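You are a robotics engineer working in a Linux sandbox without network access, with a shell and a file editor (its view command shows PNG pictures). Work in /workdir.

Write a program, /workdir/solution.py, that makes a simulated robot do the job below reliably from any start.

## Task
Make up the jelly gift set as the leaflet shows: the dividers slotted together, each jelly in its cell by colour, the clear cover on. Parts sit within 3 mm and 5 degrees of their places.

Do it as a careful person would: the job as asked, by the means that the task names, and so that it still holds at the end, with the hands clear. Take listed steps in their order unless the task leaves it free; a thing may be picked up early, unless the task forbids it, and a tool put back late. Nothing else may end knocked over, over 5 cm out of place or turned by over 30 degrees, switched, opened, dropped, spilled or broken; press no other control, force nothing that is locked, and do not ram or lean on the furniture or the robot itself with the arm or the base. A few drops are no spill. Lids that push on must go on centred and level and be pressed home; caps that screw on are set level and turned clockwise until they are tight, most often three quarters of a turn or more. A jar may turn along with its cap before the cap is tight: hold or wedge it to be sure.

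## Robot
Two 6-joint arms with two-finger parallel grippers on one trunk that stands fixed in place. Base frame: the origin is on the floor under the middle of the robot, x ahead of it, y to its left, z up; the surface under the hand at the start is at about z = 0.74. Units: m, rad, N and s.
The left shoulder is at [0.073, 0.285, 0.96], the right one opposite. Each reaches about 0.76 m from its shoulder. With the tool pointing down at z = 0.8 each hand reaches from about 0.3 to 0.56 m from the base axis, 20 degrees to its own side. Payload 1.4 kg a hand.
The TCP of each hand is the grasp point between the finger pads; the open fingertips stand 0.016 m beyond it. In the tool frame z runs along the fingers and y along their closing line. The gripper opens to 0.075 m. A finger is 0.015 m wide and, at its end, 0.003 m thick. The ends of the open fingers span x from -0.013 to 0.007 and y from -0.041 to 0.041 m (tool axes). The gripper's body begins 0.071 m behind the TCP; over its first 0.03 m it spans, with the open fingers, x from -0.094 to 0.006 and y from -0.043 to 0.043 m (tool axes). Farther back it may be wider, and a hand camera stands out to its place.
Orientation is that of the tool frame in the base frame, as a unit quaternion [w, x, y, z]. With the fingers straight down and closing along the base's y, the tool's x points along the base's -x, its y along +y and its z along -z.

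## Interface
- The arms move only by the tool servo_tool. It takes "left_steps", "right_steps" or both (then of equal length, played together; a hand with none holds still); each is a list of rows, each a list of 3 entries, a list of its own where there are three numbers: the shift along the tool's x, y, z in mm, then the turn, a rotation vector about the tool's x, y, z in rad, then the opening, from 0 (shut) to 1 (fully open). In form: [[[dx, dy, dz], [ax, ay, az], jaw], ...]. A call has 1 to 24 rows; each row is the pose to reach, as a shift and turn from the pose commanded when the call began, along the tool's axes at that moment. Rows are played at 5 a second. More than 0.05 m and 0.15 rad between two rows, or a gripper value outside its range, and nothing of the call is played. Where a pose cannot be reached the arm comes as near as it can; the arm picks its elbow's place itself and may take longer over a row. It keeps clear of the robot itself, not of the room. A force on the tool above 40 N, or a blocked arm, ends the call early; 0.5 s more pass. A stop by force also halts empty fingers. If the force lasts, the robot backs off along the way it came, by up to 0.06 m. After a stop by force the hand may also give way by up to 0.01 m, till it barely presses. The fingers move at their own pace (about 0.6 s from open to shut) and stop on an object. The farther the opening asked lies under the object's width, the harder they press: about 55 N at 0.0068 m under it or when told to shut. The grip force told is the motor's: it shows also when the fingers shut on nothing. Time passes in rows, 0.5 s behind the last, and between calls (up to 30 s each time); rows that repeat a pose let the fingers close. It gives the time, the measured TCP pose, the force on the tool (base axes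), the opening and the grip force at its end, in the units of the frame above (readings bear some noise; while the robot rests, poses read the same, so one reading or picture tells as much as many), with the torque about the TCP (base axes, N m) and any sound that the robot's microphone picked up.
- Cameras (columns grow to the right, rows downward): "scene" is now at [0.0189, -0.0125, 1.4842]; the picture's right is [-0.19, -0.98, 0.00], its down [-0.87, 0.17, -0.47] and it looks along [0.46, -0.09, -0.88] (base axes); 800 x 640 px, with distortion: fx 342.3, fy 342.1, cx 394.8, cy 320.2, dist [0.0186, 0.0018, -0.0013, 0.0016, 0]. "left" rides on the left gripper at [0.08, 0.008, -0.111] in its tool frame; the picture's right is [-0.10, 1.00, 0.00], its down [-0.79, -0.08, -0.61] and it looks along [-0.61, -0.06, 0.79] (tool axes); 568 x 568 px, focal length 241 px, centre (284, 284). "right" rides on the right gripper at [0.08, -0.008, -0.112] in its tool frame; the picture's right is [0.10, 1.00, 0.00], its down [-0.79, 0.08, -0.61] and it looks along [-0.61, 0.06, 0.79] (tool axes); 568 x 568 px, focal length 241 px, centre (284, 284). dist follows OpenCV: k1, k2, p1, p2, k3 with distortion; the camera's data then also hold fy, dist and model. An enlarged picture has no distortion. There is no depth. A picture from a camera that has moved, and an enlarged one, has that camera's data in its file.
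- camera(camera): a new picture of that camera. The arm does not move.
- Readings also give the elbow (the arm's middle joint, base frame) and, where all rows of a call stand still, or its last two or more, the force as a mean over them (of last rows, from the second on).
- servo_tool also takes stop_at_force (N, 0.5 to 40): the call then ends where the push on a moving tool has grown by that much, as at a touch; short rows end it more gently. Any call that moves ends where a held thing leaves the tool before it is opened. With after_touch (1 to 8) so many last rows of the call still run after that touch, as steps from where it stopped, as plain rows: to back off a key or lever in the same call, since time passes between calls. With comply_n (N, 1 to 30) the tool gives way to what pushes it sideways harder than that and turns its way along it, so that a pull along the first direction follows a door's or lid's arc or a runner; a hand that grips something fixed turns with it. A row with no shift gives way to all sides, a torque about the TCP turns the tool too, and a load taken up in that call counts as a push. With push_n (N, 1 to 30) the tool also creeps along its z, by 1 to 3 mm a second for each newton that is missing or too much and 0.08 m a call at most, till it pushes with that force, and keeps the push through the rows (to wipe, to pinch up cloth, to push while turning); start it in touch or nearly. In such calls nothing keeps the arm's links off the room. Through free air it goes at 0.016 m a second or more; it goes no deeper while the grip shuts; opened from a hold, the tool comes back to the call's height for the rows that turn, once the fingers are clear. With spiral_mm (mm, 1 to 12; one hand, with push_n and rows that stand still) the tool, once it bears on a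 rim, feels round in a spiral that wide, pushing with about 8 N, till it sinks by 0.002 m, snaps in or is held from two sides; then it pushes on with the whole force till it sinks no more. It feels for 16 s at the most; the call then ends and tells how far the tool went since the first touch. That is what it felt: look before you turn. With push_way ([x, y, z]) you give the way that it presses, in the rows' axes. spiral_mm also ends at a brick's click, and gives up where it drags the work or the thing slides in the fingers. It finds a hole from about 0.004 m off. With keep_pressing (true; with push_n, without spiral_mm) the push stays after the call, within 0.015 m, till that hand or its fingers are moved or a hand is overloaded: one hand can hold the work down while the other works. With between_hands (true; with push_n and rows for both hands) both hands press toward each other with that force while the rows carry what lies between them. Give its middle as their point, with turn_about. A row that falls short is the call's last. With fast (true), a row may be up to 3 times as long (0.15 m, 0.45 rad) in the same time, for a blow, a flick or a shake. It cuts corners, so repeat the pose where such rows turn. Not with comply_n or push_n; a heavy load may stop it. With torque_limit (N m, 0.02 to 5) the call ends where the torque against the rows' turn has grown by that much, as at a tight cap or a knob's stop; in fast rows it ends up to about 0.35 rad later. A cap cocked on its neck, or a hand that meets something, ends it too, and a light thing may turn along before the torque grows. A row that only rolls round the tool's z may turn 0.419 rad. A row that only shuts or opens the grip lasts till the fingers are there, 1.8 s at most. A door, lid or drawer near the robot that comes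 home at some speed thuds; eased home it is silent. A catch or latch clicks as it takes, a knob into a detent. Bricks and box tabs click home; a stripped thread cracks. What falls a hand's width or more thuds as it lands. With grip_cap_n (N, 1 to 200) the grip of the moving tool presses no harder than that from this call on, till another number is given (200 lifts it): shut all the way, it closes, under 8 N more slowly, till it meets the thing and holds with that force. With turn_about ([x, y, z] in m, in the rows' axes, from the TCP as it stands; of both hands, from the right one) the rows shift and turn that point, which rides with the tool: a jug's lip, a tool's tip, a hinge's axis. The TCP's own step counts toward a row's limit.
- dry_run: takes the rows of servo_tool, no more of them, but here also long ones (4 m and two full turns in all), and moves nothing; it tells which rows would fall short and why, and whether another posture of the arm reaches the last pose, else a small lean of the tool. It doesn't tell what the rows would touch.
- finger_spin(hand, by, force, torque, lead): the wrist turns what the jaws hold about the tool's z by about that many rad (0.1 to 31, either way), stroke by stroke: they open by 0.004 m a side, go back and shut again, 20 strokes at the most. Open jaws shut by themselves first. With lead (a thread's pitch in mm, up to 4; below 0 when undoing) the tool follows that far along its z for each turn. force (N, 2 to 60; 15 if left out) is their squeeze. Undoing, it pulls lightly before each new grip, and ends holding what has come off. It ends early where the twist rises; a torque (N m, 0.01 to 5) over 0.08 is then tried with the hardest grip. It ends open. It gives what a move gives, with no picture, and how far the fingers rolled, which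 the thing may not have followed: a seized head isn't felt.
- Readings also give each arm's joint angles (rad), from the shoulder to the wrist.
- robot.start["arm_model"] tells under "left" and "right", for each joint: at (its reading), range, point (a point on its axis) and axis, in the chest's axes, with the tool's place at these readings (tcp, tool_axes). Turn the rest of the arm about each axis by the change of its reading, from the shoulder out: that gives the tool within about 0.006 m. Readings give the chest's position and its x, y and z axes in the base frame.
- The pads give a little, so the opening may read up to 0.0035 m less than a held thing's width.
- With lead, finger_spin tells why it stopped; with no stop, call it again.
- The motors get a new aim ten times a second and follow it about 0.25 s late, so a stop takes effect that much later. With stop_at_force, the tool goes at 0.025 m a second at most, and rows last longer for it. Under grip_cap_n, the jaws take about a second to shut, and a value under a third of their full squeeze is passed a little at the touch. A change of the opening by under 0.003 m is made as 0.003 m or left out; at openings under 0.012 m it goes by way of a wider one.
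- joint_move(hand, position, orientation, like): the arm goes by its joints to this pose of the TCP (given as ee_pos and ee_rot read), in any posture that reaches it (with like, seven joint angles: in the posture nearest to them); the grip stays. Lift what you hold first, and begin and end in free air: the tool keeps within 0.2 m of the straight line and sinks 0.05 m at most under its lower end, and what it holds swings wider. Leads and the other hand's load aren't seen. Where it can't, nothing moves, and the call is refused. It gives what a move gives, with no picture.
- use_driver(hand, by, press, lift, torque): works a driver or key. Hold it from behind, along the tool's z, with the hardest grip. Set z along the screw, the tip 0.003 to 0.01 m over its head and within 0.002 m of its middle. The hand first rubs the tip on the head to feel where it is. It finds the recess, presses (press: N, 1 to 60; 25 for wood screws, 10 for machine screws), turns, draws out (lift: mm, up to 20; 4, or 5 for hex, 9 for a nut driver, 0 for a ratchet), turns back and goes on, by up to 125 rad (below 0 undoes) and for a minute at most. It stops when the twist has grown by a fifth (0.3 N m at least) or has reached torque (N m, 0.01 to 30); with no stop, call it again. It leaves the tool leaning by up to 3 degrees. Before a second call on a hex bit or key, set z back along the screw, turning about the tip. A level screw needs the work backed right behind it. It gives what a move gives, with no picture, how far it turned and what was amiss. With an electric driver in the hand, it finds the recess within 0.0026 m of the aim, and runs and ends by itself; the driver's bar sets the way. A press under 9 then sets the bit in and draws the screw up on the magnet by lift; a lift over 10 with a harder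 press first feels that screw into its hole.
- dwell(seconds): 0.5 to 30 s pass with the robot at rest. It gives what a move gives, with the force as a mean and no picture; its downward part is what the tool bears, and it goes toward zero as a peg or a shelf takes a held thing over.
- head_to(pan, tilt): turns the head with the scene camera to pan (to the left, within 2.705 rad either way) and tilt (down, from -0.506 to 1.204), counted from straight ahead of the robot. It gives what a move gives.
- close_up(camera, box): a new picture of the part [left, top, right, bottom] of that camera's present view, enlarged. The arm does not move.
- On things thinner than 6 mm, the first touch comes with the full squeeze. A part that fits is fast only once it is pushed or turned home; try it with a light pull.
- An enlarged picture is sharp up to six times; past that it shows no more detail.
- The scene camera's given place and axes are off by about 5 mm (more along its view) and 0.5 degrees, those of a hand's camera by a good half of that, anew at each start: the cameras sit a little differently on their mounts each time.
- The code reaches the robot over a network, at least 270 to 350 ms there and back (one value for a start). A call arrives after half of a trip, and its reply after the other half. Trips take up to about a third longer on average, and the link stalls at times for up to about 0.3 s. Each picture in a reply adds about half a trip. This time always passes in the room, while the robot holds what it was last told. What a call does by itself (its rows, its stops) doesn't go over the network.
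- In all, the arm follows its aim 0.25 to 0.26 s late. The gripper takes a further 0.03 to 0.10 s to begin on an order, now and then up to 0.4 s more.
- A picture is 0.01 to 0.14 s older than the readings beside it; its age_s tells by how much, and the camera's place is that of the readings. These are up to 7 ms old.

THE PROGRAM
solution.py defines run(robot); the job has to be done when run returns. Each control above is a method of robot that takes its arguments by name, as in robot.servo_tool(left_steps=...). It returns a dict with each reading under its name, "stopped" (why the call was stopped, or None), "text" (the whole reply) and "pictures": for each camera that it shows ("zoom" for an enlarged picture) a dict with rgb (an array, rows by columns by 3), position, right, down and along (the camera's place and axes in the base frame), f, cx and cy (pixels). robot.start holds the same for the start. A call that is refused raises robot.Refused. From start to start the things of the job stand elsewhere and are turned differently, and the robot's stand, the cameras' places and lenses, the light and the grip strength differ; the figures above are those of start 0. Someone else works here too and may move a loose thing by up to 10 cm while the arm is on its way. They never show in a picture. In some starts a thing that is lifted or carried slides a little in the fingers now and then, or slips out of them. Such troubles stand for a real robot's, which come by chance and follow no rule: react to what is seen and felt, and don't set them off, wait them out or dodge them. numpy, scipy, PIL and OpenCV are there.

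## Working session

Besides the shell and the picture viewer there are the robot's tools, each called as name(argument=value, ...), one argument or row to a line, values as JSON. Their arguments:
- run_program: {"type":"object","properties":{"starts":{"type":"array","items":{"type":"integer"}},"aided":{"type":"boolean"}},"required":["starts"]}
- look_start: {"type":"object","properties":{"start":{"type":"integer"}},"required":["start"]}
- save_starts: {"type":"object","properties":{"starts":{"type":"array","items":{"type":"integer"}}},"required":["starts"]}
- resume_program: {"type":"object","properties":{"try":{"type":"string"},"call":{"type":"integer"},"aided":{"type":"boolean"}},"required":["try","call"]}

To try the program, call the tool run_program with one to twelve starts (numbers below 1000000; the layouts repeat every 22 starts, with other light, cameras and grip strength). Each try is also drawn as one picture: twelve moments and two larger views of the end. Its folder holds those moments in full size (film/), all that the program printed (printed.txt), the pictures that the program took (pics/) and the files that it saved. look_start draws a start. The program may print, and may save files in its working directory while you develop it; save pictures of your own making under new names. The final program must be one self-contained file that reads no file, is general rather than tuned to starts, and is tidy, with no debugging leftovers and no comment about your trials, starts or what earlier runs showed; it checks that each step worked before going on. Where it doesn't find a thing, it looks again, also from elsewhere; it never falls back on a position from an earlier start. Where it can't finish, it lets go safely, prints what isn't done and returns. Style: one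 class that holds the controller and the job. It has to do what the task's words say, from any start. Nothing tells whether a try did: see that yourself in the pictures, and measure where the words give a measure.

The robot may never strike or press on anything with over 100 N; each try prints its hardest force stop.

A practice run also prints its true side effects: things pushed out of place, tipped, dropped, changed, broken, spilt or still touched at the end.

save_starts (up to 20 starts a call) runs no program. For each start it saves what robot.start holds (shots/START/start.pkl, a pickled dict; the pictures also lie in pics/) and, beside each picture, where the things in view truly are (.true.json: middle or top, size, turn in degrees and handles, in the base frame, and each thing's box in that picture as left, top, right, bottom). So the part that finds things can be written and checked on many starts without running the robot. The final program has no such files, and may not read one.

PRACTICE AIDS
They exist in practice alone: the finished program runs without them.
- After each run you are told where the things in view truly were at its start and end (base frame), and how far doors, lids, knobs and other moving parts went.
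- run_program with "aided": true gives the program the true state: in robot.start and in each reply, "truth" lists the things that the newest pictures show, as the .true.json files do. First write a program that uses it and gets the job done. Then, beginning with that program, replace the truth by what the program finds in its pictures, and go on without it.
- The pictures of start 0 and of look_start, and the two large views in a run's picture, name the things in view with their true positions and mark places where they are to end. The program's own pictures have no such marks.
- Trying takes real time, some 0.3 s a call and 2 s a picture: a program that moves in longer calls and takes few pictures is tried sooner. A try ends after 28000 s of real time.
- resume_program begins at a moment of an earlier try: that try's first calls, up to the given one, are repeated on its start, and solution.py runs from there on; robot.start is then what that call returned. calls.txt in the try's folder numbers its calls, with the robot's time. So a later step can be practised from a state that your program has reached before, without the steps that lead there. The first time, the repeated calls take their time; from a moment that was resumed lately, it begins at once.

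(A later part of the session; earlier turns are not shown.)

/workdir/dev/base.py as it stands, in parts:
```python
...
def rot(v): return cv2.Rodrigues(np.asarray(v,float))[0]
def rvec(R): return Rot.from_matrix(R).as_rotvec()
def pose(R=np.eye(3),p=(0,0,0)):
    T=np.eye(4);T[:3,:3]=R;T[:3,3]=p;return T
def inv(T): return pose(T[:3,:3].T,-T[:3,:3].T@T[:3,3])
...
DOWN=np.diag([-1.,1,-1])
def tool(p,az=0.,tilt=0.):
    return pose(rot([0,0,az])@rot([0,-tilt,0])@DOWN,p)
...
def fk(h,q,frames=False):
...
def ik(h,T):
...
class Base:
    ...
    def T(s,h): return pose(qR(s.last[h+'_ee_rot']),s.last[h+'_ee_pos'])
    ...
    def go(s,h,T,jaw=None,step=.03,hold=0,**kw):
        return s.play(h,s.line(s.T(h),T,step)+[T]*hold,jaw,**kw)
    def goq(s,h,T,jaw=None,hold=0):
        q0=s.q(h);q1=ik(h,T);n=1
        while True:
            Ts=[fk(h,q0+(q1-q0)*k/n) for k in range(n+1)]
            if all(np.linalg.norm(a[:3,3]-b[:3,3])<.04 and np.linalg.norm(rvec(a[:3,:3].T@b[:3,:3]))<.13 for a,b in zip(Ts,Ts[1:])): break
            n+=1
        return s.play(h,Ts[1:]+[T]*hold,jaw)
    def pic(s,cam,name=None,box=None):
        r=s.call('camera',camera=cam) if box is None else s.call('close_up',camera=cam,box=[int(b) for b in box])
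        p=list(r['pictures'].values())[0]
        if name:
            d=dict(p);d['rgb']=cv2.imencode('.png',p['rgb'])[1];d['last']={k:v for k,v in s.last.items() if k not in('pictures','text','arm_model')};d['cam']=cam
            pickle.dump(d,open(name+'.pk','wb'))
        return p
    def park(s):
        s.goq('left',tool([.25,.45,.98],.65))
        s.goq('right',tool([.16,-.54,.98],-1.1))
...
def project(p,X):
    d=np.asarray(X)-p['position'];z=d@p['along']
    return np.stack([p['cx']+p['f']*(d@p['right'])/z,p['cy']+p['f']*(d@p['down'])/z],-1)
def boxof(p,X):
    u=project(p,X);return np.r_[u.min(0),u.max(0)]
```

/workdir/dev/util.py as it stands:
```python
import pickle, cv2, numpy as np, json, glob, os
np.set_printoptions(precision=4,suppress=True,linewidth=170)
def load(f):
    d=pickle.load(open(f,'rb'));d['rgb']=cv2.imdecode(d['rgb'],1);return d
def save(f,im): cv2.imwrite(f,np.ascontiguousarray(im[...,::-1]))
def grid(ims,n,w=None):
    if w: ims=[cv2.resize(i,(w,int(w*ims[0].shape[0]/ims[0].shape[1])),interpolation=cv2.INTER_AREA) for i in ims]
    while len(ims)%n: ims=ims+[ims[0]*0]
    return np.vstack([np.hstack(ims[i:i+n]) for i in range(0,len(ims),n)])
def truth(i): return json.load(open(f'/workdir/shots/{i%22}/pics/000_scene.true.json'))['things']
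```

View /workdir/v/a.png

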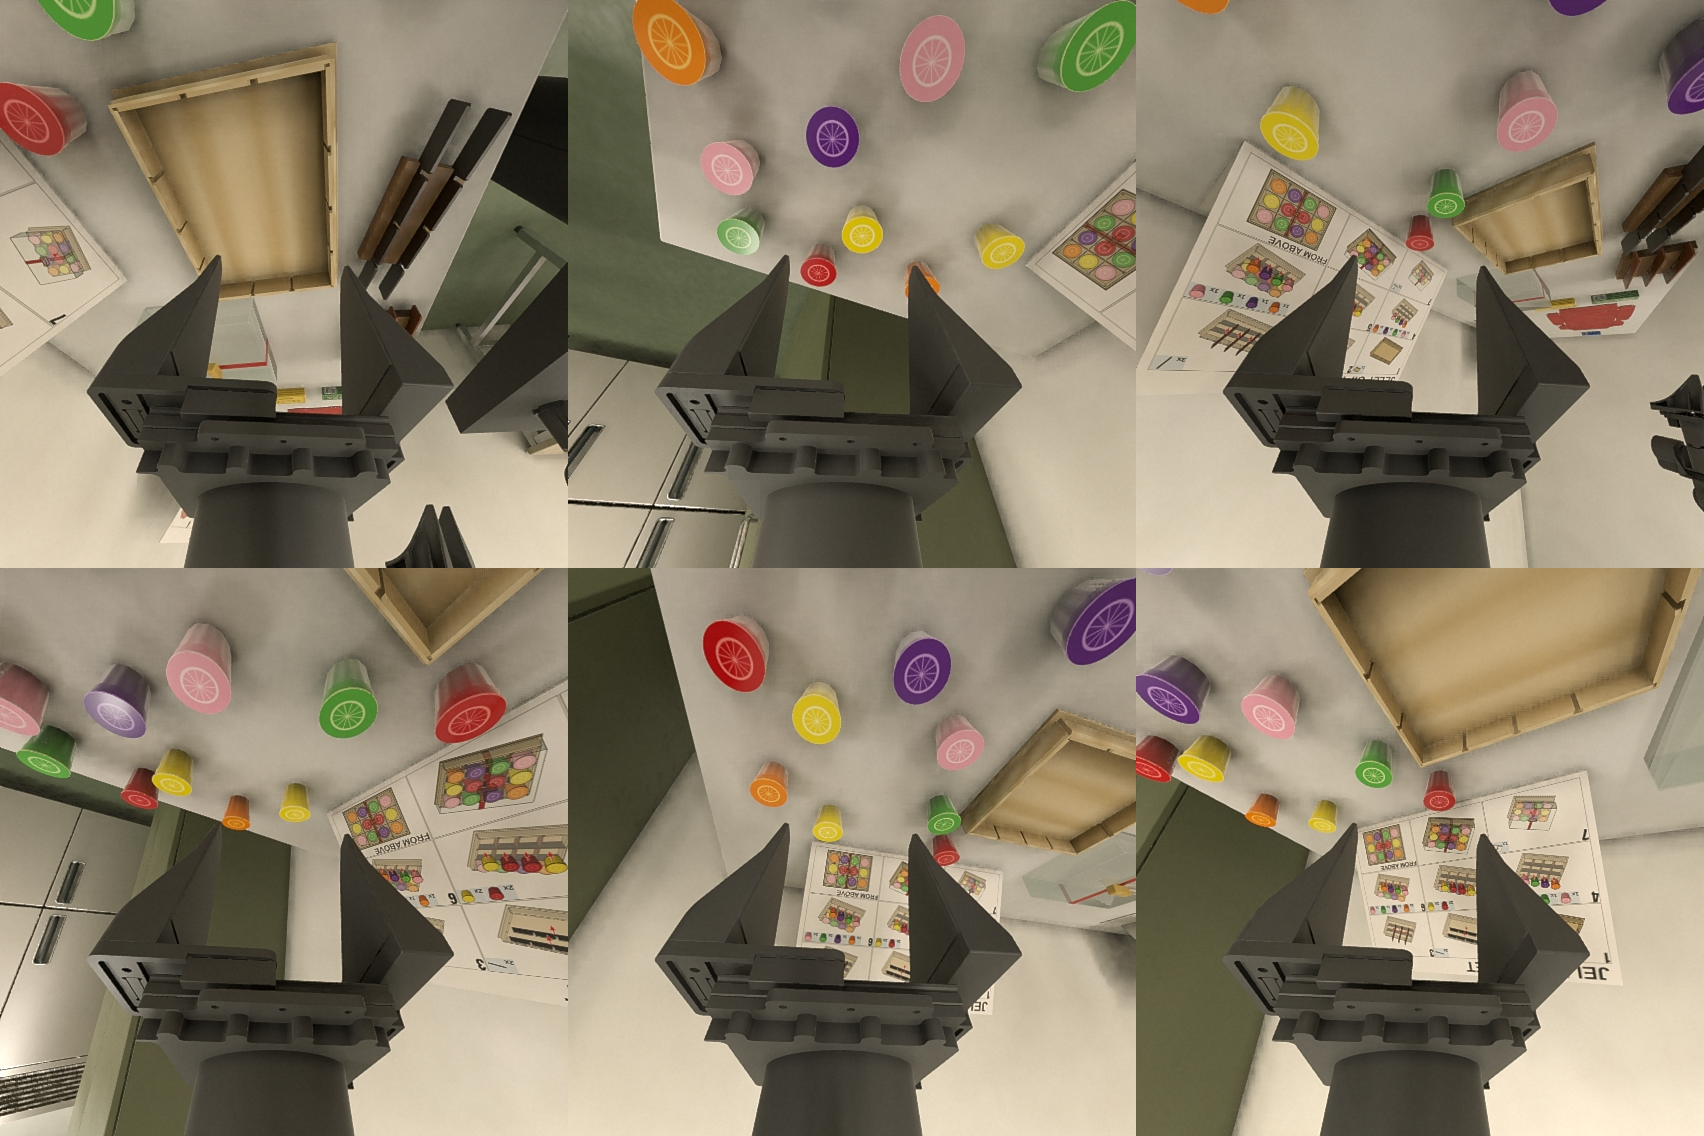

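```bash
cd /workdir; cat >> dev/util.py <<'EOF'
def topview(p,z,x0,x1,y0,y1,res):
    X,Y=np.meshgrid(np.arange(x1,x0,-res),np.arange(y1,y0,-res),indexing='ij')
    u=project(p,np.stack([X,Y,0*X+z],-1)).astype(np.float32)
    return cv2.remap(p['rgb'],u[...,0],u[...,1],cv2.INTER_LINEAR)
EOF
python3 -c "
exec(open('dev/base.py').read());exec(open('dev/util.py').read())
p=load('runs/005_start0/r.pk');print(p['f'])
a=topview(p,.784,.25,.70,-.55,-.1,.0005)
p=load('runs/005_start0/R01.pk')
b=topview(p,.784,.25,.70,-.55,-.1,.0005)
save('v/a.png',np.hstack([a,b]))
"
```

```text
1002.8
```

View /workdir/v/a.png

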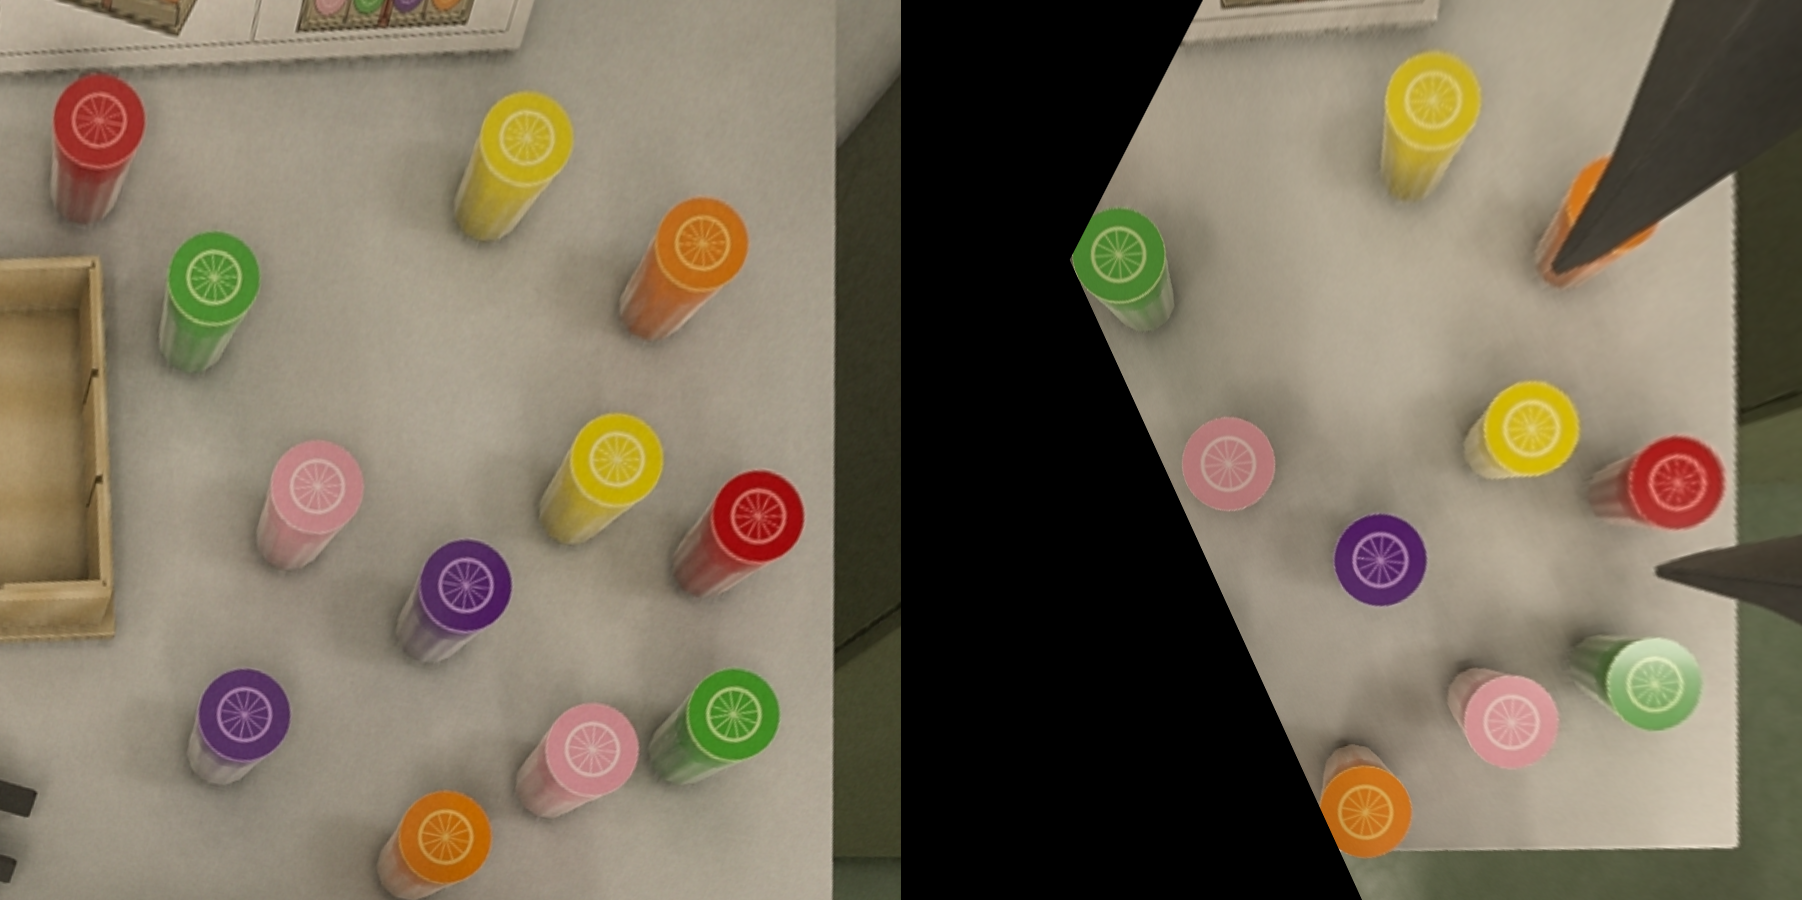

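```bash
cd /workdir; cat > dev/a1.py <<'EOF'
exec(open('dev/base.py').read());exec(open('dev/util.py').read())
from scipy.optimize import least_squares
from scipy import ndimage as ndi
import sys
RR=.0132
def camT(p):
    U,_,V=np.linalg.svd(np.array([p['right'],p['down'],p['along']]).T);return pose(U@V,p['position'])
def proj(p,C,X):
    d=(X-C[:3,3])@C[:3,:3];return np.stack([p['cx']+p['f']*d[...,0]/d[...,2],p['cy']+p['f']*d[...,1]/d[...,2]],-1),d[...,2]
def tv(p,C,z,x0,x1,y0,y1,res):
    X,Y=np.meshgrid(np.arange(x0,x1,res),np.arange(y0,y1,res),indexing='ij')
    u,d=proj(p,C,np.stack([X,Y,0*X+z],-1));u[d<.02]=-9;u=u.astype(np.float32)
    return cv2.remap(p['rgb'],u[...,0],u[...,1],cv2.INTER_LINEAR).astype(np.float32),X,Y
def rings(p,C):
    im,X,Y=tv(p,C,.784,.2,.8,-.65,-.05,.001)
    g=cv2.GaussianBlur(np.log(im.mean(2)+10),(0,0),.7)
    sat=(im.max(2)-im.min(2))/(im.max(2)+10)
    sc=[]
    for k in range(16):
        a=k*np.pi/8;sh=lambda im,r:ndi.shift(im,(-r*np.cos(a),-r*np.sin(a)),order=1)
        sc.append((np.maximum(sh(g,12.7),sh(g,13.7))-sh(g,17.5),sh(sat,18)))
    sc=np.array(sc);s=np.percentile(sc[:,0],20,axis=0)*(np.percentile(sc[:,1],20,axis=0)>.2)
    pk=(s==ndi.maximum_filter(s,25))&(s>.04)
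    return np.c_[X[pk],Y[pk]]
A=np.linspace(0,2*np.pi,32,endpoint=False);CIR=np.c_[np.cos(A),np.sin(A),0*A]
def ringpts(p,C,c,w=.003):
    t=np.linspace(-w,w,31)
    X=np.r_[c,.784]+CIR[:,None]*(RR+t)[None,:,None]
    u,d=proj(p,C,X)
    if u.min()<2 or u.max()>565 and p['cam']!='scene': return None
    g=ndi.map_coordinates(p['g'],[u[...,1],u[...,0]],order=3,prefilter=False)
    g=ndi.gaussian_filter1d(g,2,axis=1,mode='nearest');k=g[:,1:-1].argmax(1)+1;i=np.arange(32)
    a,b,cc=g[i,k-1],g[i,k],g[i,k+1];ok=(b>a)&(b>cc)
    if ok.sum()<24: return None
    dk=.5*(a-cc)/(a-2*b+cc-1e-9)
    m=u[i,k]+dk[:,None]*(u[i,k+1]-u[i,k-1])/2
    return m[ok]
def back(p,C,m,z):
    d=np.c_[(m[:,0]-p['cx'])/p['f'],(m[:,1]-p['cy'])/p['f'],np.ones(len(m))]@C[:3,:3].T
    return C[:3,3]+d*((z-C[2,3])/d[:,2])[:,None]
def centre(p,C,c):
    for w in(.003,.002):
        m=ringpts(p,C,c,w)
        if m is None: return None
        X=back(p,C,m,.784)[:,:2]
        r=least_squares(lambda c:np.linalg.norm(X-c[:2],axis=1)-c[2],np.r_[c,RR],loss='soft_l1',f_scale=.0003);c=r.x[:2]
    return c,m,r.x[2]
def dT(x): return pose(rot(x[3:]),x[:3])
if __name__=='__main__':
  run,st=sys.argv[1],int(sys.argv[2])
  p=load(run+'/r.pk');p['g']=p['rgb'].astype(np.float32).mean(2);C=camT(p)
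  L=[centre(p,C,c) for c in rings(p,C)];print([round(l[2]*1000,2) for l in L]);J=np.array([l[0] for l in L])
  tr=np.array([t['centre'][:2] for t in truth(st) if 'jelly' in t['name']])
  k=np.linalg.norm(tr[:,None]-J[None],axis=2).argmin(1)
  H=np.linalg.lstsq(np.c_[J[k],np.ones(len(k))],tr,rcond=None)[0];print(len(J),H,(np.c_[J[k],np.ones(len(k))]@H-tr).std())
  J=np.c_[J,np.ones(len(J))]@H
  out={}
  for f in sorted(glob.glob(run+'/[RS]*.pk')):
    p=load(f);p['g']=p['rgb'].astype(np.float32).mean(2);C0=C=camT(p)
    for it in range(3):
        L=[centre(p,C,c) for c in rings(p,C)];L=[l for l in L if l is not None]
        if len(L)<2: break
        D=np.linalg.norm(np.array([l[0] for l in L])[:,None]-J[None],axis=2);k=D.argmin(1);ok=D.min(1)<(.04 if it==0 else .008)
        L=[(l[1],j) for l,j,o in zip(L,k,ok) if o]
        if len(L)<2: break
        def res(x):
            Cx=C0@dT(x);return np.r_[np.concatenate([(np.linalg.norm(back(p,Cx,m,.784)[:,:2]-J[j],axis=1)-RR)/.0005 for m,j in L]),x[:3]/.02,x[3:]/.1]
        r=least_squares(res,np.zeros(6),loss='soft_l1');C=C0@dT(r.x)
    if len(L)>=4:
        out[os.path.basename(f)[:-3]]=dict(C0=C0,C=C,L=L,last=p['last'],cov=np.linalg.inv(r.jac.T@r.jac))
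  pickle.dump((J,out),open(run+'/cams.pkl','wb'));print(len(out))
EOF
(python3 dev/a1.py runs/005_start0 0 & python3 dev/a1.py runs/005_start9 9; wait)
```

```text
Traceback (most recent call last):
  File "/workdir/dev/a1.py", line 52, in <module>
    L=[centre(p,C,c) for c in rings(p,C)];print([round(l[2]*1000,2) for l in L]);J=np.array([l[0] for l in L])
                                                       ~^^^
TypeError: 'NoneType' object is not subscriptable
Traceback (most recent call last):
  File "/workdir/dev/a1.py", line 52, in <module>
    L=[centre(p,C,c) for c in rings(p,C)];print([round(l[2]*1000,2) for l in L]);J=np.array([l[0] for l in L])
                                                       ~^^^
TypeError: 'NoneType' object is not subscriptable
```

```bash
cd /workdir; sed -i 's/L=\[centre(p,C,c) for c in rings(p,C)\];print/L=[centre(p,C,c) for c in rings(p,C)];L=[l for l in L if l];print/' dev/a1.py
(python3 dev/a1.py runs/005_start0 0 & python3 dev/a1.py runs/005_start9 9; wait)
```

```text
[np.float64(12.76), np.float64(12.74), np.float64(12.75), np.float64(12.74), np.float64(12.74), np.float64(12.73), np.float64(12.73), np.float64(12.72), np.float64(12.69), np.float64(12.74), np.float64(12.71), np.float64(12.7)]
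12 [[ 1.0039 -0.0039]
 [ 0.0052  1.0032]
 [-0.0037 -0.0025]] 0.00024931289546202556
34
[np.float64(12.83), np.float64(12.83), np.float64(12.84), np.float64(12.82), np.float64(12.82), np.float64(12.83), np.float64(12.81), np.float64(12.78), np.float64(12.79), np.float64(12.8), np.float64(12.77), np.float64(12.8)]
12 [[ 0.9977  0.0045]
 [-0.0039  0.9943]
 [ 0.0109 -0.0047]] 0.00020264973701575155
45
```

```bash
cd /workdir; sed -i 's/RR=.0132/RR=.01278/; s/sh(g,12.7),sh(g,13.7)/sh(g,12.3),sh(g,13.3)/' dev/a1.py
(python3 dev/a1.py runs/005_start0 0 & python3 dev/a1.py runs/005_start9 9; wait) | grep -v float
cat > dev/a2.py <<'EOF'
exec(open('dev/a1.py').read().split("if __name__")[0])
for run in sys.argv[1:]:
    J,out=pickle.load(open(run+'/cams.pkl','rb'))
    N=list(out);Q=np.array([np.delete(out[n]['last']['right_joint angles'],2) for n in N])
    M=np.mean([inv(fk('right',q))@out[n]['C0'] for n,q in zip(N,Q)],0);U,_,V=np.linalg.svd(M[:3,:3]);M[:3,:3]=U@V
    Q=np.array([ik('right',out[n]['C0']@inv(M)) for n in N])
    print(run)
    for n,q in zip(N,Q):
        o=out[n];T0=o['C0']@inv(M);T=o['C']@inv(M);q1=ik('right',T)
        print(n,len(o['L']),q.round(2),'dp',((T-T0)[:3,3]*1e3).round(1),'dq',(np.degrees(q1-q).round(2) if q1 is not None else None))
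EOF
python3 dev/a2.py runs/005_start9
```

```text
12 [[ 1.0039 -0.0039]
 [ 0.0052  1.0032]
 [-0.0037 -0.0025]] 0.0002493190219322813
34
12 [[ 0.9977  0.0045]
 [-0.0039  0.9943]
 [ 0.0109 -0.0047]] 0.00020266139448613606
45
runs/005_start9
R01 8 [-0.24  0.55  1.34  1.2   1.64  1.  ] dp [0.  3.  1.3] dq [ 0.7  -1.07  1.24 -1.04  0.72  0.38]
R02 4 [-0.13  0.61  1.25  0.97  1.09 -0.96] dp [-5.  -2.7 -0. ] dq [-0.23 -2.08  3.39 -2.14  0.48 -0.09]
R03 7 [0.28 0.69 1.17 1.09 2.12 1.23] dp [-1.   4.   0.8] dq [ 0.91 -0.58  1.08 -0.78  1.25  0.83]
R04 10 [-0.2   0.43  1.45  0.96  1.44 -0.4 ] dp [-4.9  0.3  1.2] dq [ 0.07 -2.05  2.77 -1.69  0.38 -0.02]
R05 7 [0.49 0.69 1.07 1.1  1.98 0.93] dp [-3.6  6.   0.6] dq [ 1.33 -0.77  1.4  -0.93  1.54  0.76]
R06 11 [0.26 0.47 1.36 1.18 2.02 1.27] dp [-0.6  4.7  1.3] dq [ 1.1  -0.52  0.67 -0.52  1.18  0.9 ]
R08 11 [-0.36  0.1   1.89  0.68  1.43 -0.27] dp [-5.4  0.4  1.1] dq [-0.15 -1.95  2.12 -1.11  0.17 -0.08]
R09 9 [-0.2   0.01  2.02  0.62  1.27 -0.5 ] dp [-5.6 -0.3  1.5] dq [-0.02 -2.09  2.   -0.92  0.47  0.02]
R10 9 [0.2  0.06 1.82 0.98 1.72 0.48] dp [-3.8  3.2  2.4] dq [ 1.26 -1.67  1.35 -0.66  1.2   0.84]
R12 10 [0.02 0.57 1.2  1.15 2.   1.08] dp [-0.8  5.1  1.7] dq [ 0.97 -1.04  1.45 -0.98  0.91  0.6 ]
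R13 5 [0.53 0.35 1.72 0.99 1.64 0.59] dp [-3.3  3.3  0.7] dq [ 1.43 -1.11  1.24 -0.99  1.57  1.06]
R14 9 [-0.17  0.79  0.94  1.4   1.65  1.52] dp [1.5 1.4 1.3] dq [ 0.52 -0.54  0.55 -0.72  0.88  0.37]
R15 11 [-0.17  0.31  1.62  0.89  1.81  0.61] dp [-2.1  2.6  1.5] dq [ 0.58 -1.37  1.63 -1.06  0.67  0.47]
R16 6 [ 0.09  0.42  1.42  0.83  1.55 -0.04] dp [-4.7  1.1  2. ] dq [ 0.54 -1.95  2.57 -1.56  1.03  0.32]
R18 10 [-0.3   0.17  1.92  0.7   1.42 -0.39] dp [-5.1  0.2  1.2] dq [-0.09 -1.96  2.18 -1.22  0.22 -0.12]
R19 10 [ 0.07  0.11  1.92  0.89  1.54 -0.12] dp [-4.3  1.9  2.4] dq [ 0.81 -2.02  1.72 -0.82  0.81  0.34]
R20 8 [0.4  0.82 0.77 1.37 1.69 0.63] dp [-3.6  5.   0.7] dq [ 1.19 -1.76  2.97 -1.89  1.39  0.7 ]
R21 9 [-0.25  0.47  1.52  1.08  1.67  0.81] dp [-0.8  2.4  1. ] dq [ 0.62 -1.2   1.47 -1.14  0.72  0.45]
R24 8 [0.21 0.12 1.98 0.97 1.82 1.25] dp [-0.4  3.3  1.4] dq [ 1.24 -0.78  0.58 -0.47  1.15  1.03]
R25 9 [-0.04  0.64  1.21  1.04  1.99  1.02] dp [-0.7  5.1  1. ] dq [ 0.94 -1.08  1.73 -1.24  0.94  0.52]
R27 10 [0.22 0.17 1.72 1.03 2.12 1.15] dp [-1.5  5.4  1.8] dq [ 1.46 -0.71  0.73 -0.32  1.26  1.09]
R28 9 [0.01 0.95 0.58 1.47 1.67 0.59] dp [-1.8  2.6  1.6] dq [ 0.61 -2.91  5.03 -2.98  0.92  0.45]
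R29 10 [-0.22  0.67  1.12  1.3   1.49 -0.88] dp [-3.6  0.1  1.1] dq [ 0.02 -2.09  3.12 -1.94  0.22 -0.35]
R31 9 [-0.04  0.51  1.38  1.23  1.62  1.19] dp [0.3 3.6 1.3] dq [ 0.92 -0.83  0.8  -0.83  0.95  0.53]
R32 7 [0.05 0.29 1.64 0.72 1.58 0.03] dp [-4.9  1.1  1.9] dq [ 0.54 -1.85  2.22 -1.25  0.98  0.34]
R34 7 [-0.24  0.6   1.31  0.93  1.53 -0.15] dp [-4.2  1.2  1.2] dq [ 0.16 -2.05  3.1  -1.99  0.38  0.07]
S09_0 10 [-0.36  0.1   1.9   0.68  1.43 -0.27] dp [-5.4  0.1  1.1] dq [-0.21 -1.92  2.11 -1.11  0.14 -0.1 ]
S09_1 10 [-0.36  0.1   1.9   0.68  1.43 -0.27] dp [-5.1  1.1  1.1] dq [-0.04 -1.94  2.12 -1.13  0.18 -0.04]
S09_2 10 [-0.36  0.1   1.9   0.68  1.43 -0.27] dp [-5.3  0.4  1.2] dq [-0.17 -1.97  2.14 -1.16  0.13 -0.07]
S09_3 10 [-0.36  0.1   1.9   0.68  1.43 -0.27] dp [-5.4  0.5  1.5] dq [-0.15 -2.01  2.13 -1.11  0.16 -0.04]
S09_4 11 [-0.36  0.1   1.9   0.68  1.43 -0.27] dp [-5.4  0.2  1.2] dq [-0.19 -1.99  2.16 -1.17  0.15 -0.04]
S09_5 11 [-0.35  0.1   1.9   0.68  1.43 -0.27] dp [-5.4  0.1  1.1] dq [-0.22 -1.96  2.15 -1.17  0.12 -0.08]
S09_6 11 [-0.35  0.1   1.9   0.68  1.43 -0.27] dp [-5.4  0.1  1.1] dq [-0.22 -1.96  2.15 -1.17  0.12 -0.08]
S09_7 11 [-0.36  0.1   1.9   0.68  1.43 -0.27] dp [-5.   1.   1.1] dq [-0.09 -1.95  2.15 -1.18  0.08 -0.06]
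```

```bash
cd /workdir; cat > dev/a3.py <<'EOF'
exec(open('dev/a1.py').read().split("if __name__")[0])
AX=[2,1,1,1,0,2]
MASS=[(1,1.47,[0,0,.13]),(2,.98,[.12,0,.05]),(3,.47,[0,0,-.05]),(4,.4,[0,0,-.0]),(5,.7,[0,0,-.07])]
def grav(h,q):
    T,F=fk(h,q,True);tau=np.zeros(6)
    for j in range(6):
        for k,m,c in MASS:
            if k>=j: tau[j]+=np.cross(F[k][:3,:3]@c+F[k][:3,3]-F[j][:3,3],[0,0,-9.81*m])@F[j][:3,AX[j]]
    return tau*[1,1,1,1,-1,-1]
for run in sys.argv[1:]:
    J,out=pickle.load(open(run+'/cams.pkl','rb'))
    N=list(out);Q=np.array([np.delete(out[n]['last']['right_joint angles'],2) for n in N])
    M=np.mean([inv(fk('right',q))@out[n]['C0'] for n,q in zip(N,Q)],0);U,_,V=np.linalg.svd(M[:3,:3]);M[:3,:3]=U@V
    Q=np.array([ik('right',out[n]['C0']@inv(M)) for n in N]);G=np.array([grav('right',q) for q in Q])
    log=pickle.load(open(run+'/log.pkl','rb'))
    S=[]
    for n in N:
        t=out[n]['last']['time'];s=np.zeros(6);prev=None
        for l in log:
            q=l[4]['q']['right']
            if prev is not None: s=np.clip(s+(q-prev)/.003,-1,1)
            prev=q
            if l[2].get('time')==t: break
        S.append(s)
    S=np.array(S)
    W=[np.linalg.cholesky(np.linalg.inv(out[n]['cov'])).T for n in N]
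    def model(x,i):
        q=Q[i]+x['off']+x['cmp']*G[i]+x['bl']*S[i]+x['gain']*(Q[i]-Q.mean(0))+x['sg']*np.tanh(G[i]/.1)
        return dT(x['base'])@fk('right',q)@M@dT(x['cam'])
    pri=dict(off=np.ones(6)*.05,cam=np.r_[[.004]*3,[.05]*3],cmp=np.ones(6)*.02,bl=np.ones(6)*.01,base=np.r_[[.003]*3,[.003]*3],gain=np.ones(6)*.02,sg=np.ones(6)*.01)
    for keys in (['off','cam'],['off','cam','cmp'],['off','cam','cmp','bl'],['off','cam','cmp','bl','gain'],['off','cam','cmp','bl','base'],['off','cam','cmp','bl','sg'],list(pri)):
        def un(v):
            x={k:np.zeros(6) for k in pri};x.update({k:v[6*i:6*i+6] for i,k in enumerate(keys)});return x
        def err(v):
            x=un(v);E=[inv(out[n]['C'])@model(x,i) for i,n in enumerate(N)];return np.array([np.r_[e[:3,3],rvec(e[:3,:3])] for e in E])
        r=least_squares(lambda v:np.r_[(err(v)/[.0003,.0003,.0003,.002,.002,.002]).ravel(),v/np.concatenate([pri[k] for k in keys])],np.zeros(6*len(keys)))
        e=err(r.x);x=un(r.x)
        et=np.array([((out[n]['C']@inv(M))-(model(x,i)@inv(M)))[:3,3] for i,n in enumerate(N)])
        print(keys,'rms',(et.std(0)*1e3).round(2),np.degrees(e[:,3:].std(0)).round(3))
        if len(keys) in(4,7):
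          for k in keys: print('    ',k,np.degrees(x[k]).round(2) if k not in('cam','base') else np.r_[x[k][:3]*1e3,np.degrees(x[k][3:])].round(2))
    print(G.mean(0),G.std(0))
    print([ (n,((out[n]['C0']@inv(M))[:3,3]*1e3).round(1).tolist(),((out[n]['C']@inv(M))[:3,3]*1e3).round(1).tolist()) for n in N if n[:3]=='S27'])
EOF
python3 dev/a3.py runs/005_start9 runs/005_start0
```

```text
['off', 'cam'] rms [0.46 1.09 0.86] [0.145 0.166 0.198]
['off', 'cam', 'cmp'] rms [0.36 1.09 0.45] [0.133 0.146 0.202]
['off', 'cam', 'cmp', 'bl'] rms [0.32 1.04 0.43] [0.125 0.169 0.218]
     off [ 0.21 -0.89  2.31 -1.    0.61  0.43]
     cam [ 0.86 -1.72 -4.46 -0.67  0.23 -0.27]
     cmp [ 0.    0.05 -0.27  0.56  0.93  0.  ]
     bl [ 0.07 -0.04 -0.03  0.01 -0.08 -0.09]
['off', 'cam', 'cmp', 'bl', 'gain'] rms [0.35 0.59 0.43] [0.118 0.233 0.151]
['off', 'cam', 'cmp', 'bl', 'base'] rms [0.21 0.59 0.23] [0.067 0.083 0.084]
['off', 'cam', 'cmp', 'bl', 'sg'] rms [0.31 1.05 0.43] [0.125 0.171 0.217]
['off', 'cam', 'cmp', 'bl', 'base', 'gain', 'sg'] rms [0.17 0.56 0.24] [0.05  0.081 0.08 ]
     off [ 0.02  0.94 -0.5  -1.29  0.64  0.51]
     cam [ 1.05 -1.26 -2.79 -0.38  0.3  -0.45]
     cmp [-0.   -0.01  0.14  0.51  0.02 -0.  ]
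     bl [-0.05 -0.03 -0.02 -0.01 -0.06 -0.02]
     base [ 9.21  0.75  0.65  0.03 -0.86  0.16]
     gain [ 0.25  0.41  0.21  0.57 -0.38  0.04]
     sg [ 0.    0.04 -0.02  0.1  -0.09  0.  ]
[ 0.      8.387   5.4891  0.4169 -0.0225  0.    ] [0.     1.8958 0.2432 0.2319 0.1085 0.    ]
[]
['off', 'cam'] rms [0.63 1.22 0.62] [0.158 0.13  0.193]
['off', 'cam', 'cmp'] rms [0.56 1.23 0.42] [0.187 0.131 0.177]
['off', 'cam', 'cmp', 'bl'] rms [0.56 0.84 0.39] [0.16  0.121 0.179]
     off [-0.29  0.62 -2.83  0.85 -0.23  0.89]
     cam [ 0.95 -3.38  0.82  0.17  0.13  0.01]
     cmp [ 0.   -0.01  0.46 -0.15 -0.76  0.  ]
     bl [-0.09 -0.01  0.03  0.05 -0.22  0.06]
['off', 'cam', 'cmp', 'bl', 'gain'] rms [0.54 0.7  0.31] [0.133 0.107 0.189]
['off', 'cam', 'cmp', 'bl', 'base'] rms [0.3  0.54 0.28] [0.072 0.083 0.074]
['off', 'cam', 'cmp', 'bl', 'sg'] rms [0.52 0.8  0.4 ] [0.145 0.143 0.175]
['off', 'cam', 'cmp', 'bl', 'base', 'gain', 'sg'] rms [0.26 0.52 0.28] [0.074 0.085 0.069]
     off [-0.29 -0.24 -1.04  1.44 -0.27  1.03]
     cam [ 1.03 -3.08  0.33  0.16  0.08  0.04]
     cmp [-0.    0.04  0.16 -0.01  0.13 -0.  ]
     bl [-0.03 -0.02 -0.    0.02 -0.1  -0.  ]
     base [12.01 -2.92 -6.42 -0.07 -0.54  0.19]
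     gain [ 0.16  0.19  0.15  0.11 -0.4  -0.01]
     sg [ 0.   -0.01 -0.04  0.22 -0.11  0.  ]
[ 0.      8.3774  5.4278  0.3572 -0.0073 -0.    ] [0.     1.7924 0.2653 0.2522 0.099  0.    ]
[]
```

```bash
cd /workdir; cat > dev/e3.py <<'EOF'
def ball(c,r): return np.array(c)+r*np.vstack([np.eye(3),-np.eye(3)])
def run(robot):
    b=Base(robot);b.park()
    p=b.pic('scene','s')
    def zoom(cam,name,c,r):
        q=b.pic(cam,name+'_f');bx=boxof(q,ball(c,r));W=q['rgb'].shape
        bx=np.clip(bx,0,[W[1],W[0],W[1],W[0]])
        try: b.pic(cam,name,bx)
        except robot.Refused as e: print(name,e)
    b.pic('right','fo',[170,230,400,420]);b.pic('left','fol',[170,230,400,420])
    b.go('right',b.T('right'),0,hold=4);b.pic('right','fc',[170,230,400,420]);b.go('right',b.T('right'),1,hold=4)
    # side view of the gripper
    for n,(R,P) in enumerate([(rot([0,0,.5])@rot([0,-1.2,0])@rot([0,0,1.57])@DOWN,[.45,-.08,1.08]),(rot([0,0,.5])@rot([0,-1.2,0])@DOWN,[.45,-.08,1.08]),(rot([0,0,1.5])@rot([0,-1.4,0])@DOWN,[.4,-.0,1.08]),(rot([0,0,1.5])@rot([0,-1.57,0])@rot([0,0,-1.0])@DOWN,[.4,-.0,1.08]),(rot([0,0,1.5])@rot([0,-1.57,0])@rot([0,0,1.2])@DOWN,[.38,-.0,1.08])]):
        T=pose(R,P)
        if ik('right',T) is None: print('no',n);continue
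        b.goq('right',T);zoom('scene','g%d'%n,(T@[0,0,-.06,1])[:3],.12)
    b.goq('right',tool([.45,-.2,.95],0,.2))
    # tray: centre .501 -.044
    for n,(P,a,t,c,r) in enumerate([([.52,-.05,.85],0,.2,[.58,-.04,.765],.03),([.5,-.05,.85],1.57,0,[.5,.065,.765],.045),([.5,-.05,.85],1.57,0,[.42,-.15,.765],.03),([.5,-.08,.83],0,0,[.42,-.1,.765],.03),([.5,-.1,.82],0.8,0.2,[.58,.065,.76],.035),([.33,-.03,.86],0,0,[.33,-.012,.76],.12),([.3,-.2,.85],1.3,0,[.33,-.07,.76],.06),([.4,-.3,.84],0,.5,[.57,-.21,.76],.035),([.5,0.02,.88],1.2,.3,[.53,.25,.8],.04),([.5,0.02,.88],1.2,.3,[.5,.15,.77],.1)]):
        T=tool(P,a,t)
        if ik('right',T) is None: print('no',n);continue
        b.goq('right',T);zoom('right','t%d'%n,c,r)
    b.goq('right',tool([.45,-.2,.95],0,.2));b.park()
    for n,(P,a,t,c,r) in enumerate([([.42,.25,.88],0,.2,[.53,.25,.8],.04),([.42,.25,.88],0,.2,[.53,.25,.77],.13),([.3,.22,.86],0,0,[.32,.22,.76],.09),([.52,.2,.88],-1.57,0,[.53,.25,.8],.05)]):
        T=tool(P,a,t)
        if ik('left',T) is None: print('no',n);continue
        b.goq('left',T);zoom('left','l%d'%n,c,r)
    b.save()
EOF
cat dev/base.py dev/e3.py > solution.py
python3 -c "
exec(open('dev/base.py').read());exec(open('dev/util.py').read())
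p=load('runs/005_start0/l.pk')
save('v/a.png',topview(p,.80,.25,.70,-.15,.45,.001))
"
```

```text
(no output)
```

View /workdir/v/a.png

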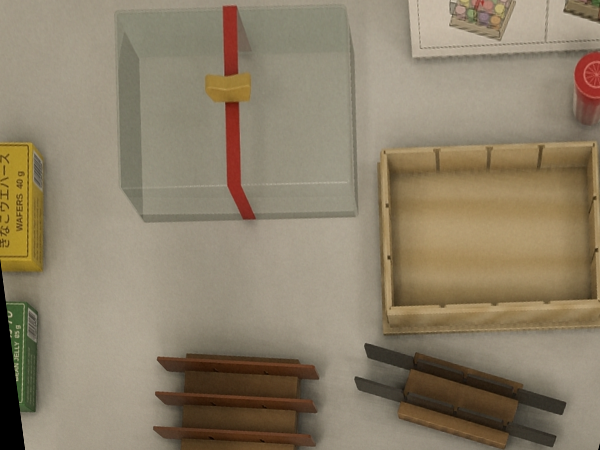

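```bash
cd /workdir; sed -i 's/\[.53,.25,.8\]/[.605,.218,.8]/g; s/\[.53,.25,.77\]/[.605,.218,.77]/; s/(\[.42,.25,.88\]/([.53,.22,.88]/g; s/(\[.52,.2,.88\],-1.57,0,/([.57,.2,.88],-1.1,0.4,/; s/\[.5,.15,.77\]/[.6,.15,.77]/; s/\[.5,0.02,.88\],1.2,.3/[.53,0.04,.88],1.1,.5/g' dev/e3.py; cat dev/base.py dev/e3.py > solution.py
```

```text
(no output)
```

run_program(
  starts=[0],
)

```text
start 0: the program ran to its end; ended at 83 s after 58 calls; force stops 0; side effects: none; picture: runs/006_start0/film.png
truly, at the start (base frame, m): wooden gift tray middle [0.501, -0.044, 0.757], turned -88.0 degrees; long divider middle [0.313, -0.007, 0.762], turned -106.0 degrees; long divider middle [0.348, -0.017, 0.762], turned -106.0 degrees; short divider middle [0.287, 0.224, 0.762], turned -93.0 degrees; short divider middle [0.323, 0.223, 0.762], turned -93.0 degrees; short divider middle [0.359, 0.221, 0.762], turned -93.0 degrees; orange jelly middle [0.293, -0.324, 0.762], turned -162.0 degrees; purple jelly middle [0.354, -0.224, 0.762], turned -70.0 degrees; green jelly middle [0.572, -0.208, 0.762], turned -87.0 degrees; pink jelly middle [0.337, -0.397, 0.762], turned -96.0 degrees; yellow jelly middle [0.642, -0.363, 0.762], turned -149.0 degrees; red jelly middle [0.65, -0.15, 0.762], turned -72.0 degrees; red jelly middle [0.454, -0.479, 0.762], turned -89.0 degrees; yellow jelly middle [0.482, -0.409, 0.762], turned -88.0 degrees; pink jelly middle [0.468, -0.26, 0.762], turned -85.0 degrees; green jelly middle [0.355, -0.467, 0.762], turned 99.0 degrees
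truly, at the end (base frame, m): wooden gift tray middle [0.501, -0.044, 0.757], turned -88.0 degrees; long divider middle [0.313, -0.007, 0.762], turned -106.0 degrees; long divider middle [0.348, -0.017, 0.762], turned -106.0 degrees; short divider middle [0.287, 0.224, 0.762], turned -93.0 degrees; short divider middle [0.323, 0.223, 0.762], turned -93.0 degrees; short divider middle [0.359, 0.221, 0.762], turned -93.0 degrees; orange jelly middle [0.293, -0.324, 0.762], turned -162.0 degrees; purple jelly middle [0.354, -0.224, 0.762], turned -70.0 degrees; green jelly middle [0.572, -0.208, 0.762], turned -87.0 degrees; pink jelly middle [0.337, -0.397, 0.762], turned -96.0 degrees; yellow jelly middle [0.642, -0.363, 0.762], turned -149.0 degrees; red jelly middle [0.65, -0.15, 0.762], turned -72.0 degrees; red jelly middle [0.454, -0.479, 0.762], turned -89.0 degrees; yellow jelly middle [0.482, -0.409, 0.762], turned -88.0 degrees; pink jelly middle [0.468, -0.26, 0.762], turned -85.0 degrees; green jelly middle [0.355, -0.467, 0.762], turned 99.0 degrees
no 0
no 1
no 2
no 3
```

```bash
cd /workdir; python3 -c "
exec(open('dev/util.py').read())
d='runs/006_start0/'
print(sorted(os.path.basename(f) for f in glob.glob(d+'*.pk')))
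def L(n):
    im=load(d+n+'.pk')['rgb'];im=cv2.resize(im,(568,568)) if im.shape[0]!=568 else im;im=(255*(im/255.)**.7).astype('uint8');cv2.putText(im,n,(5,20),0,.7,(0,0,255),2);return im
save('v/a.png',grid([L(n) for n in ['fo','fc','g4','t0','t1','t3','t4','t5','t6']],3))
save('v/b.png',grid([L(n) for n in ['t7','t8','t9','l0','l1','l2']],3))
"
```

```text
['fc.pk', 'fo.pk', 'fol.pk', 'g0.pk', 'g0_f.pk', 'g1.pk', 'g1_f.pk', 'g2.pk', 'g2_f.pk', 'g3.pk', 'g3_f.pk', 'g4.pk', 'g4_f.pk', 'l0.pk', 'l0_f.pk', 'l1.pk', 'l1_f.pk', 'l2.pk', 'l2_f.pk', 'l3.pk', 'l3_f.pk', 's.pk', 't4.pk', 't4_f.pk', 't5.pk', 't5_f.pk', 't6.pk', 't6_f.pk', 't7.pk', 't7_f.pk', 't8.pk', 't8_f.pk', 't9.pk', 't9_f.pk']Traceback (most recent call last):
  File "<string>", line 7, in <module>
    save('v/a.png',grid([L(n) for n in ['fo','fc','g4','t0','t1','t3','t4','t5','t6']],3))
                         ~^^^
  File "<string>", line 6, in L
    im=load(d+n+'.pk')['rgb'];im=cv2.resize(im,(568,568)) if im.shape[0]!=568 else im;im=(255*(im/255.)**.7).astype('uint8');cv2.putText(im,n,(5,20),0,.7,(0,0,255),2);return im
       ~~~~^^^^^^^^^^^
  File "<string>", line 4, in load
FileNotFoundError: [Errno 2] No such file or directory: 'runs/006_start0/t0.pk'
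```

View /workdir/v/a.png

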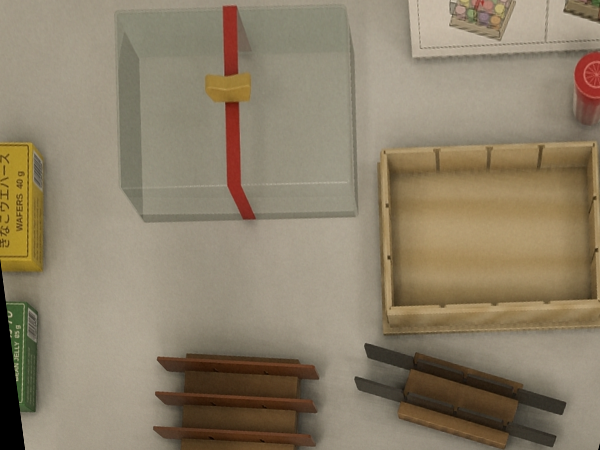

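View /workdir/v/b.png

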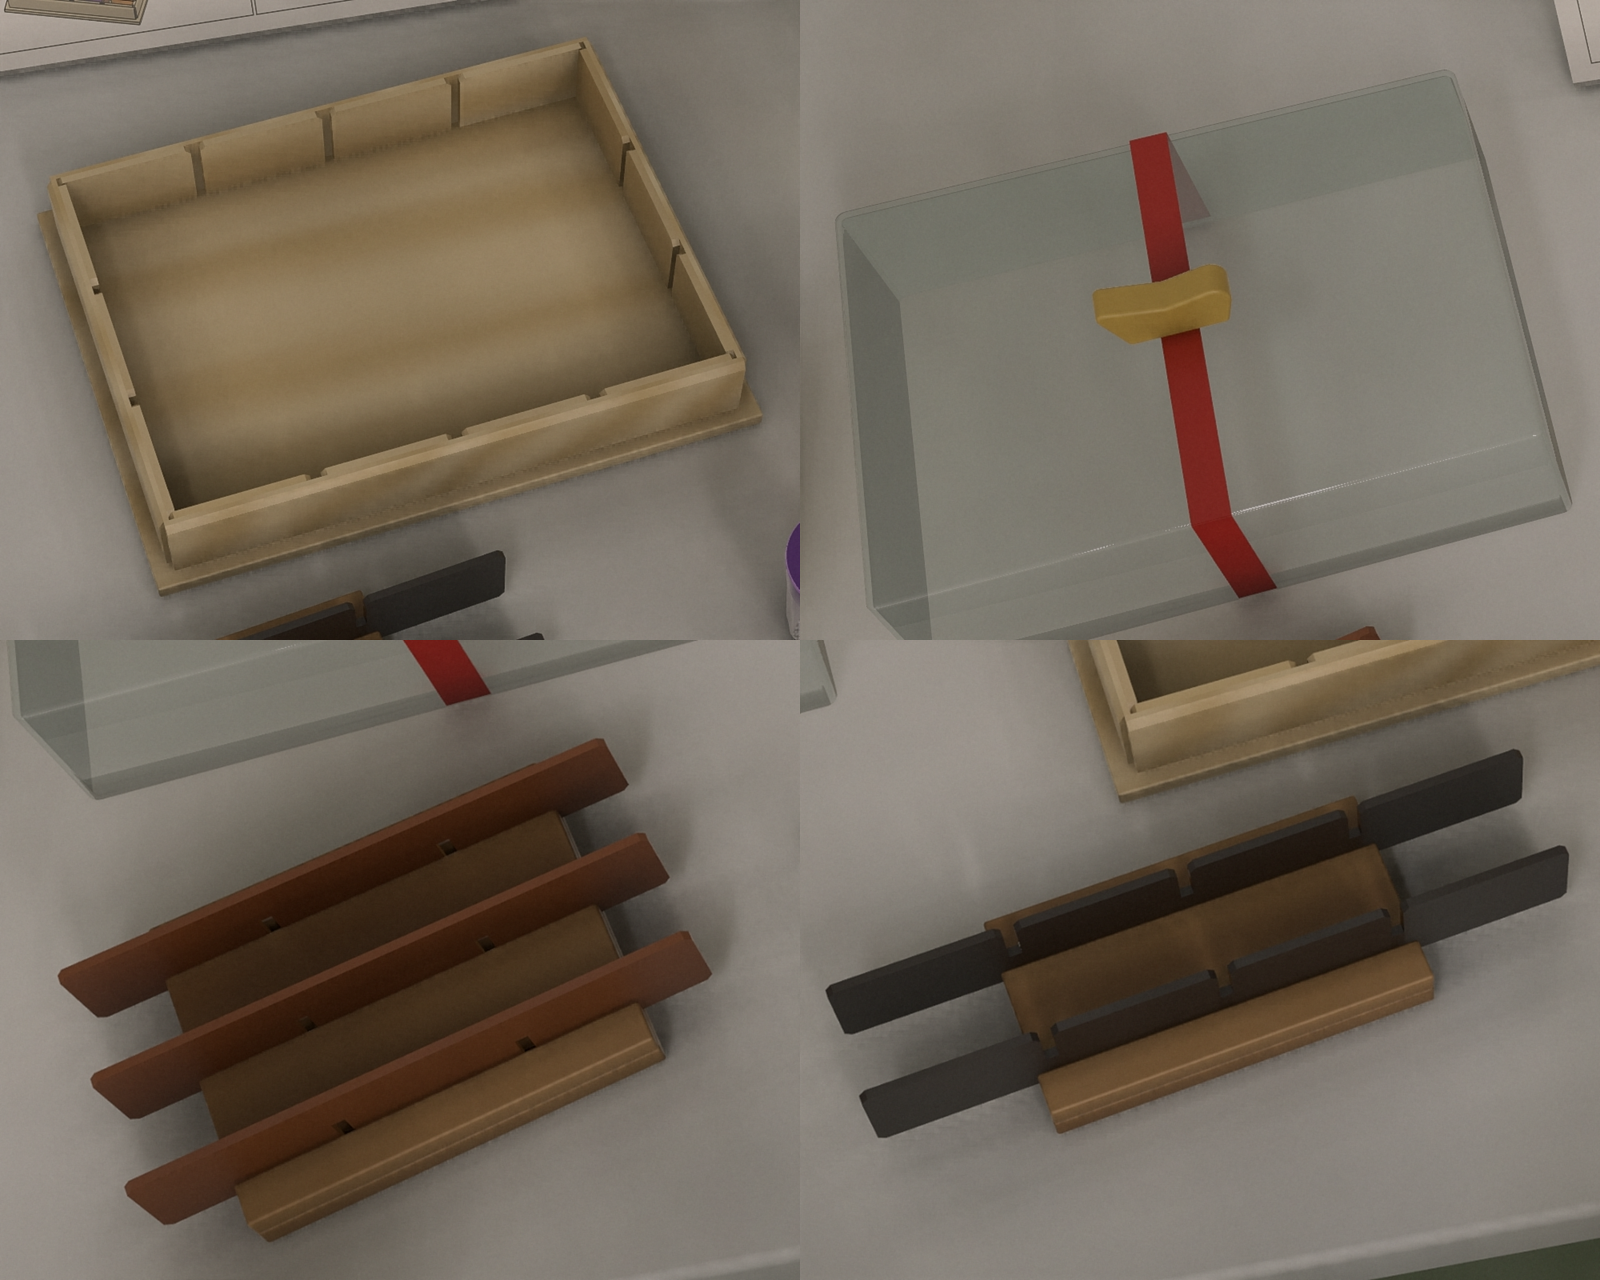

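```bash
cd /workdir; python3 -c "
exec(open('dev/util.py').read())
d='runs/006_start0/'
def L(n):
    im=load(d+n+'.pk')['rgb'];h,w=im.shape[:2];im=im[:,(w-h)//2:(w+h)//2];im=cv2.resize(im,(500,500),interpolation=cv2.INTER_AREA);im=(255*(im/255.)**.7).astype('uint8');cv2.putText(im,n,(5,20),0,.7,(0,0,255),2);return im
save('v/a.png',grid([L(n) for n in ['fo','fc','g0','g1','g2','g3']],3))
save('v/b.png',grid([L(n) for n in ['t4','t5','t6','t7','t8','t9','l0','l1','l2']],3))
" && echo ok
```

```text
ok
```

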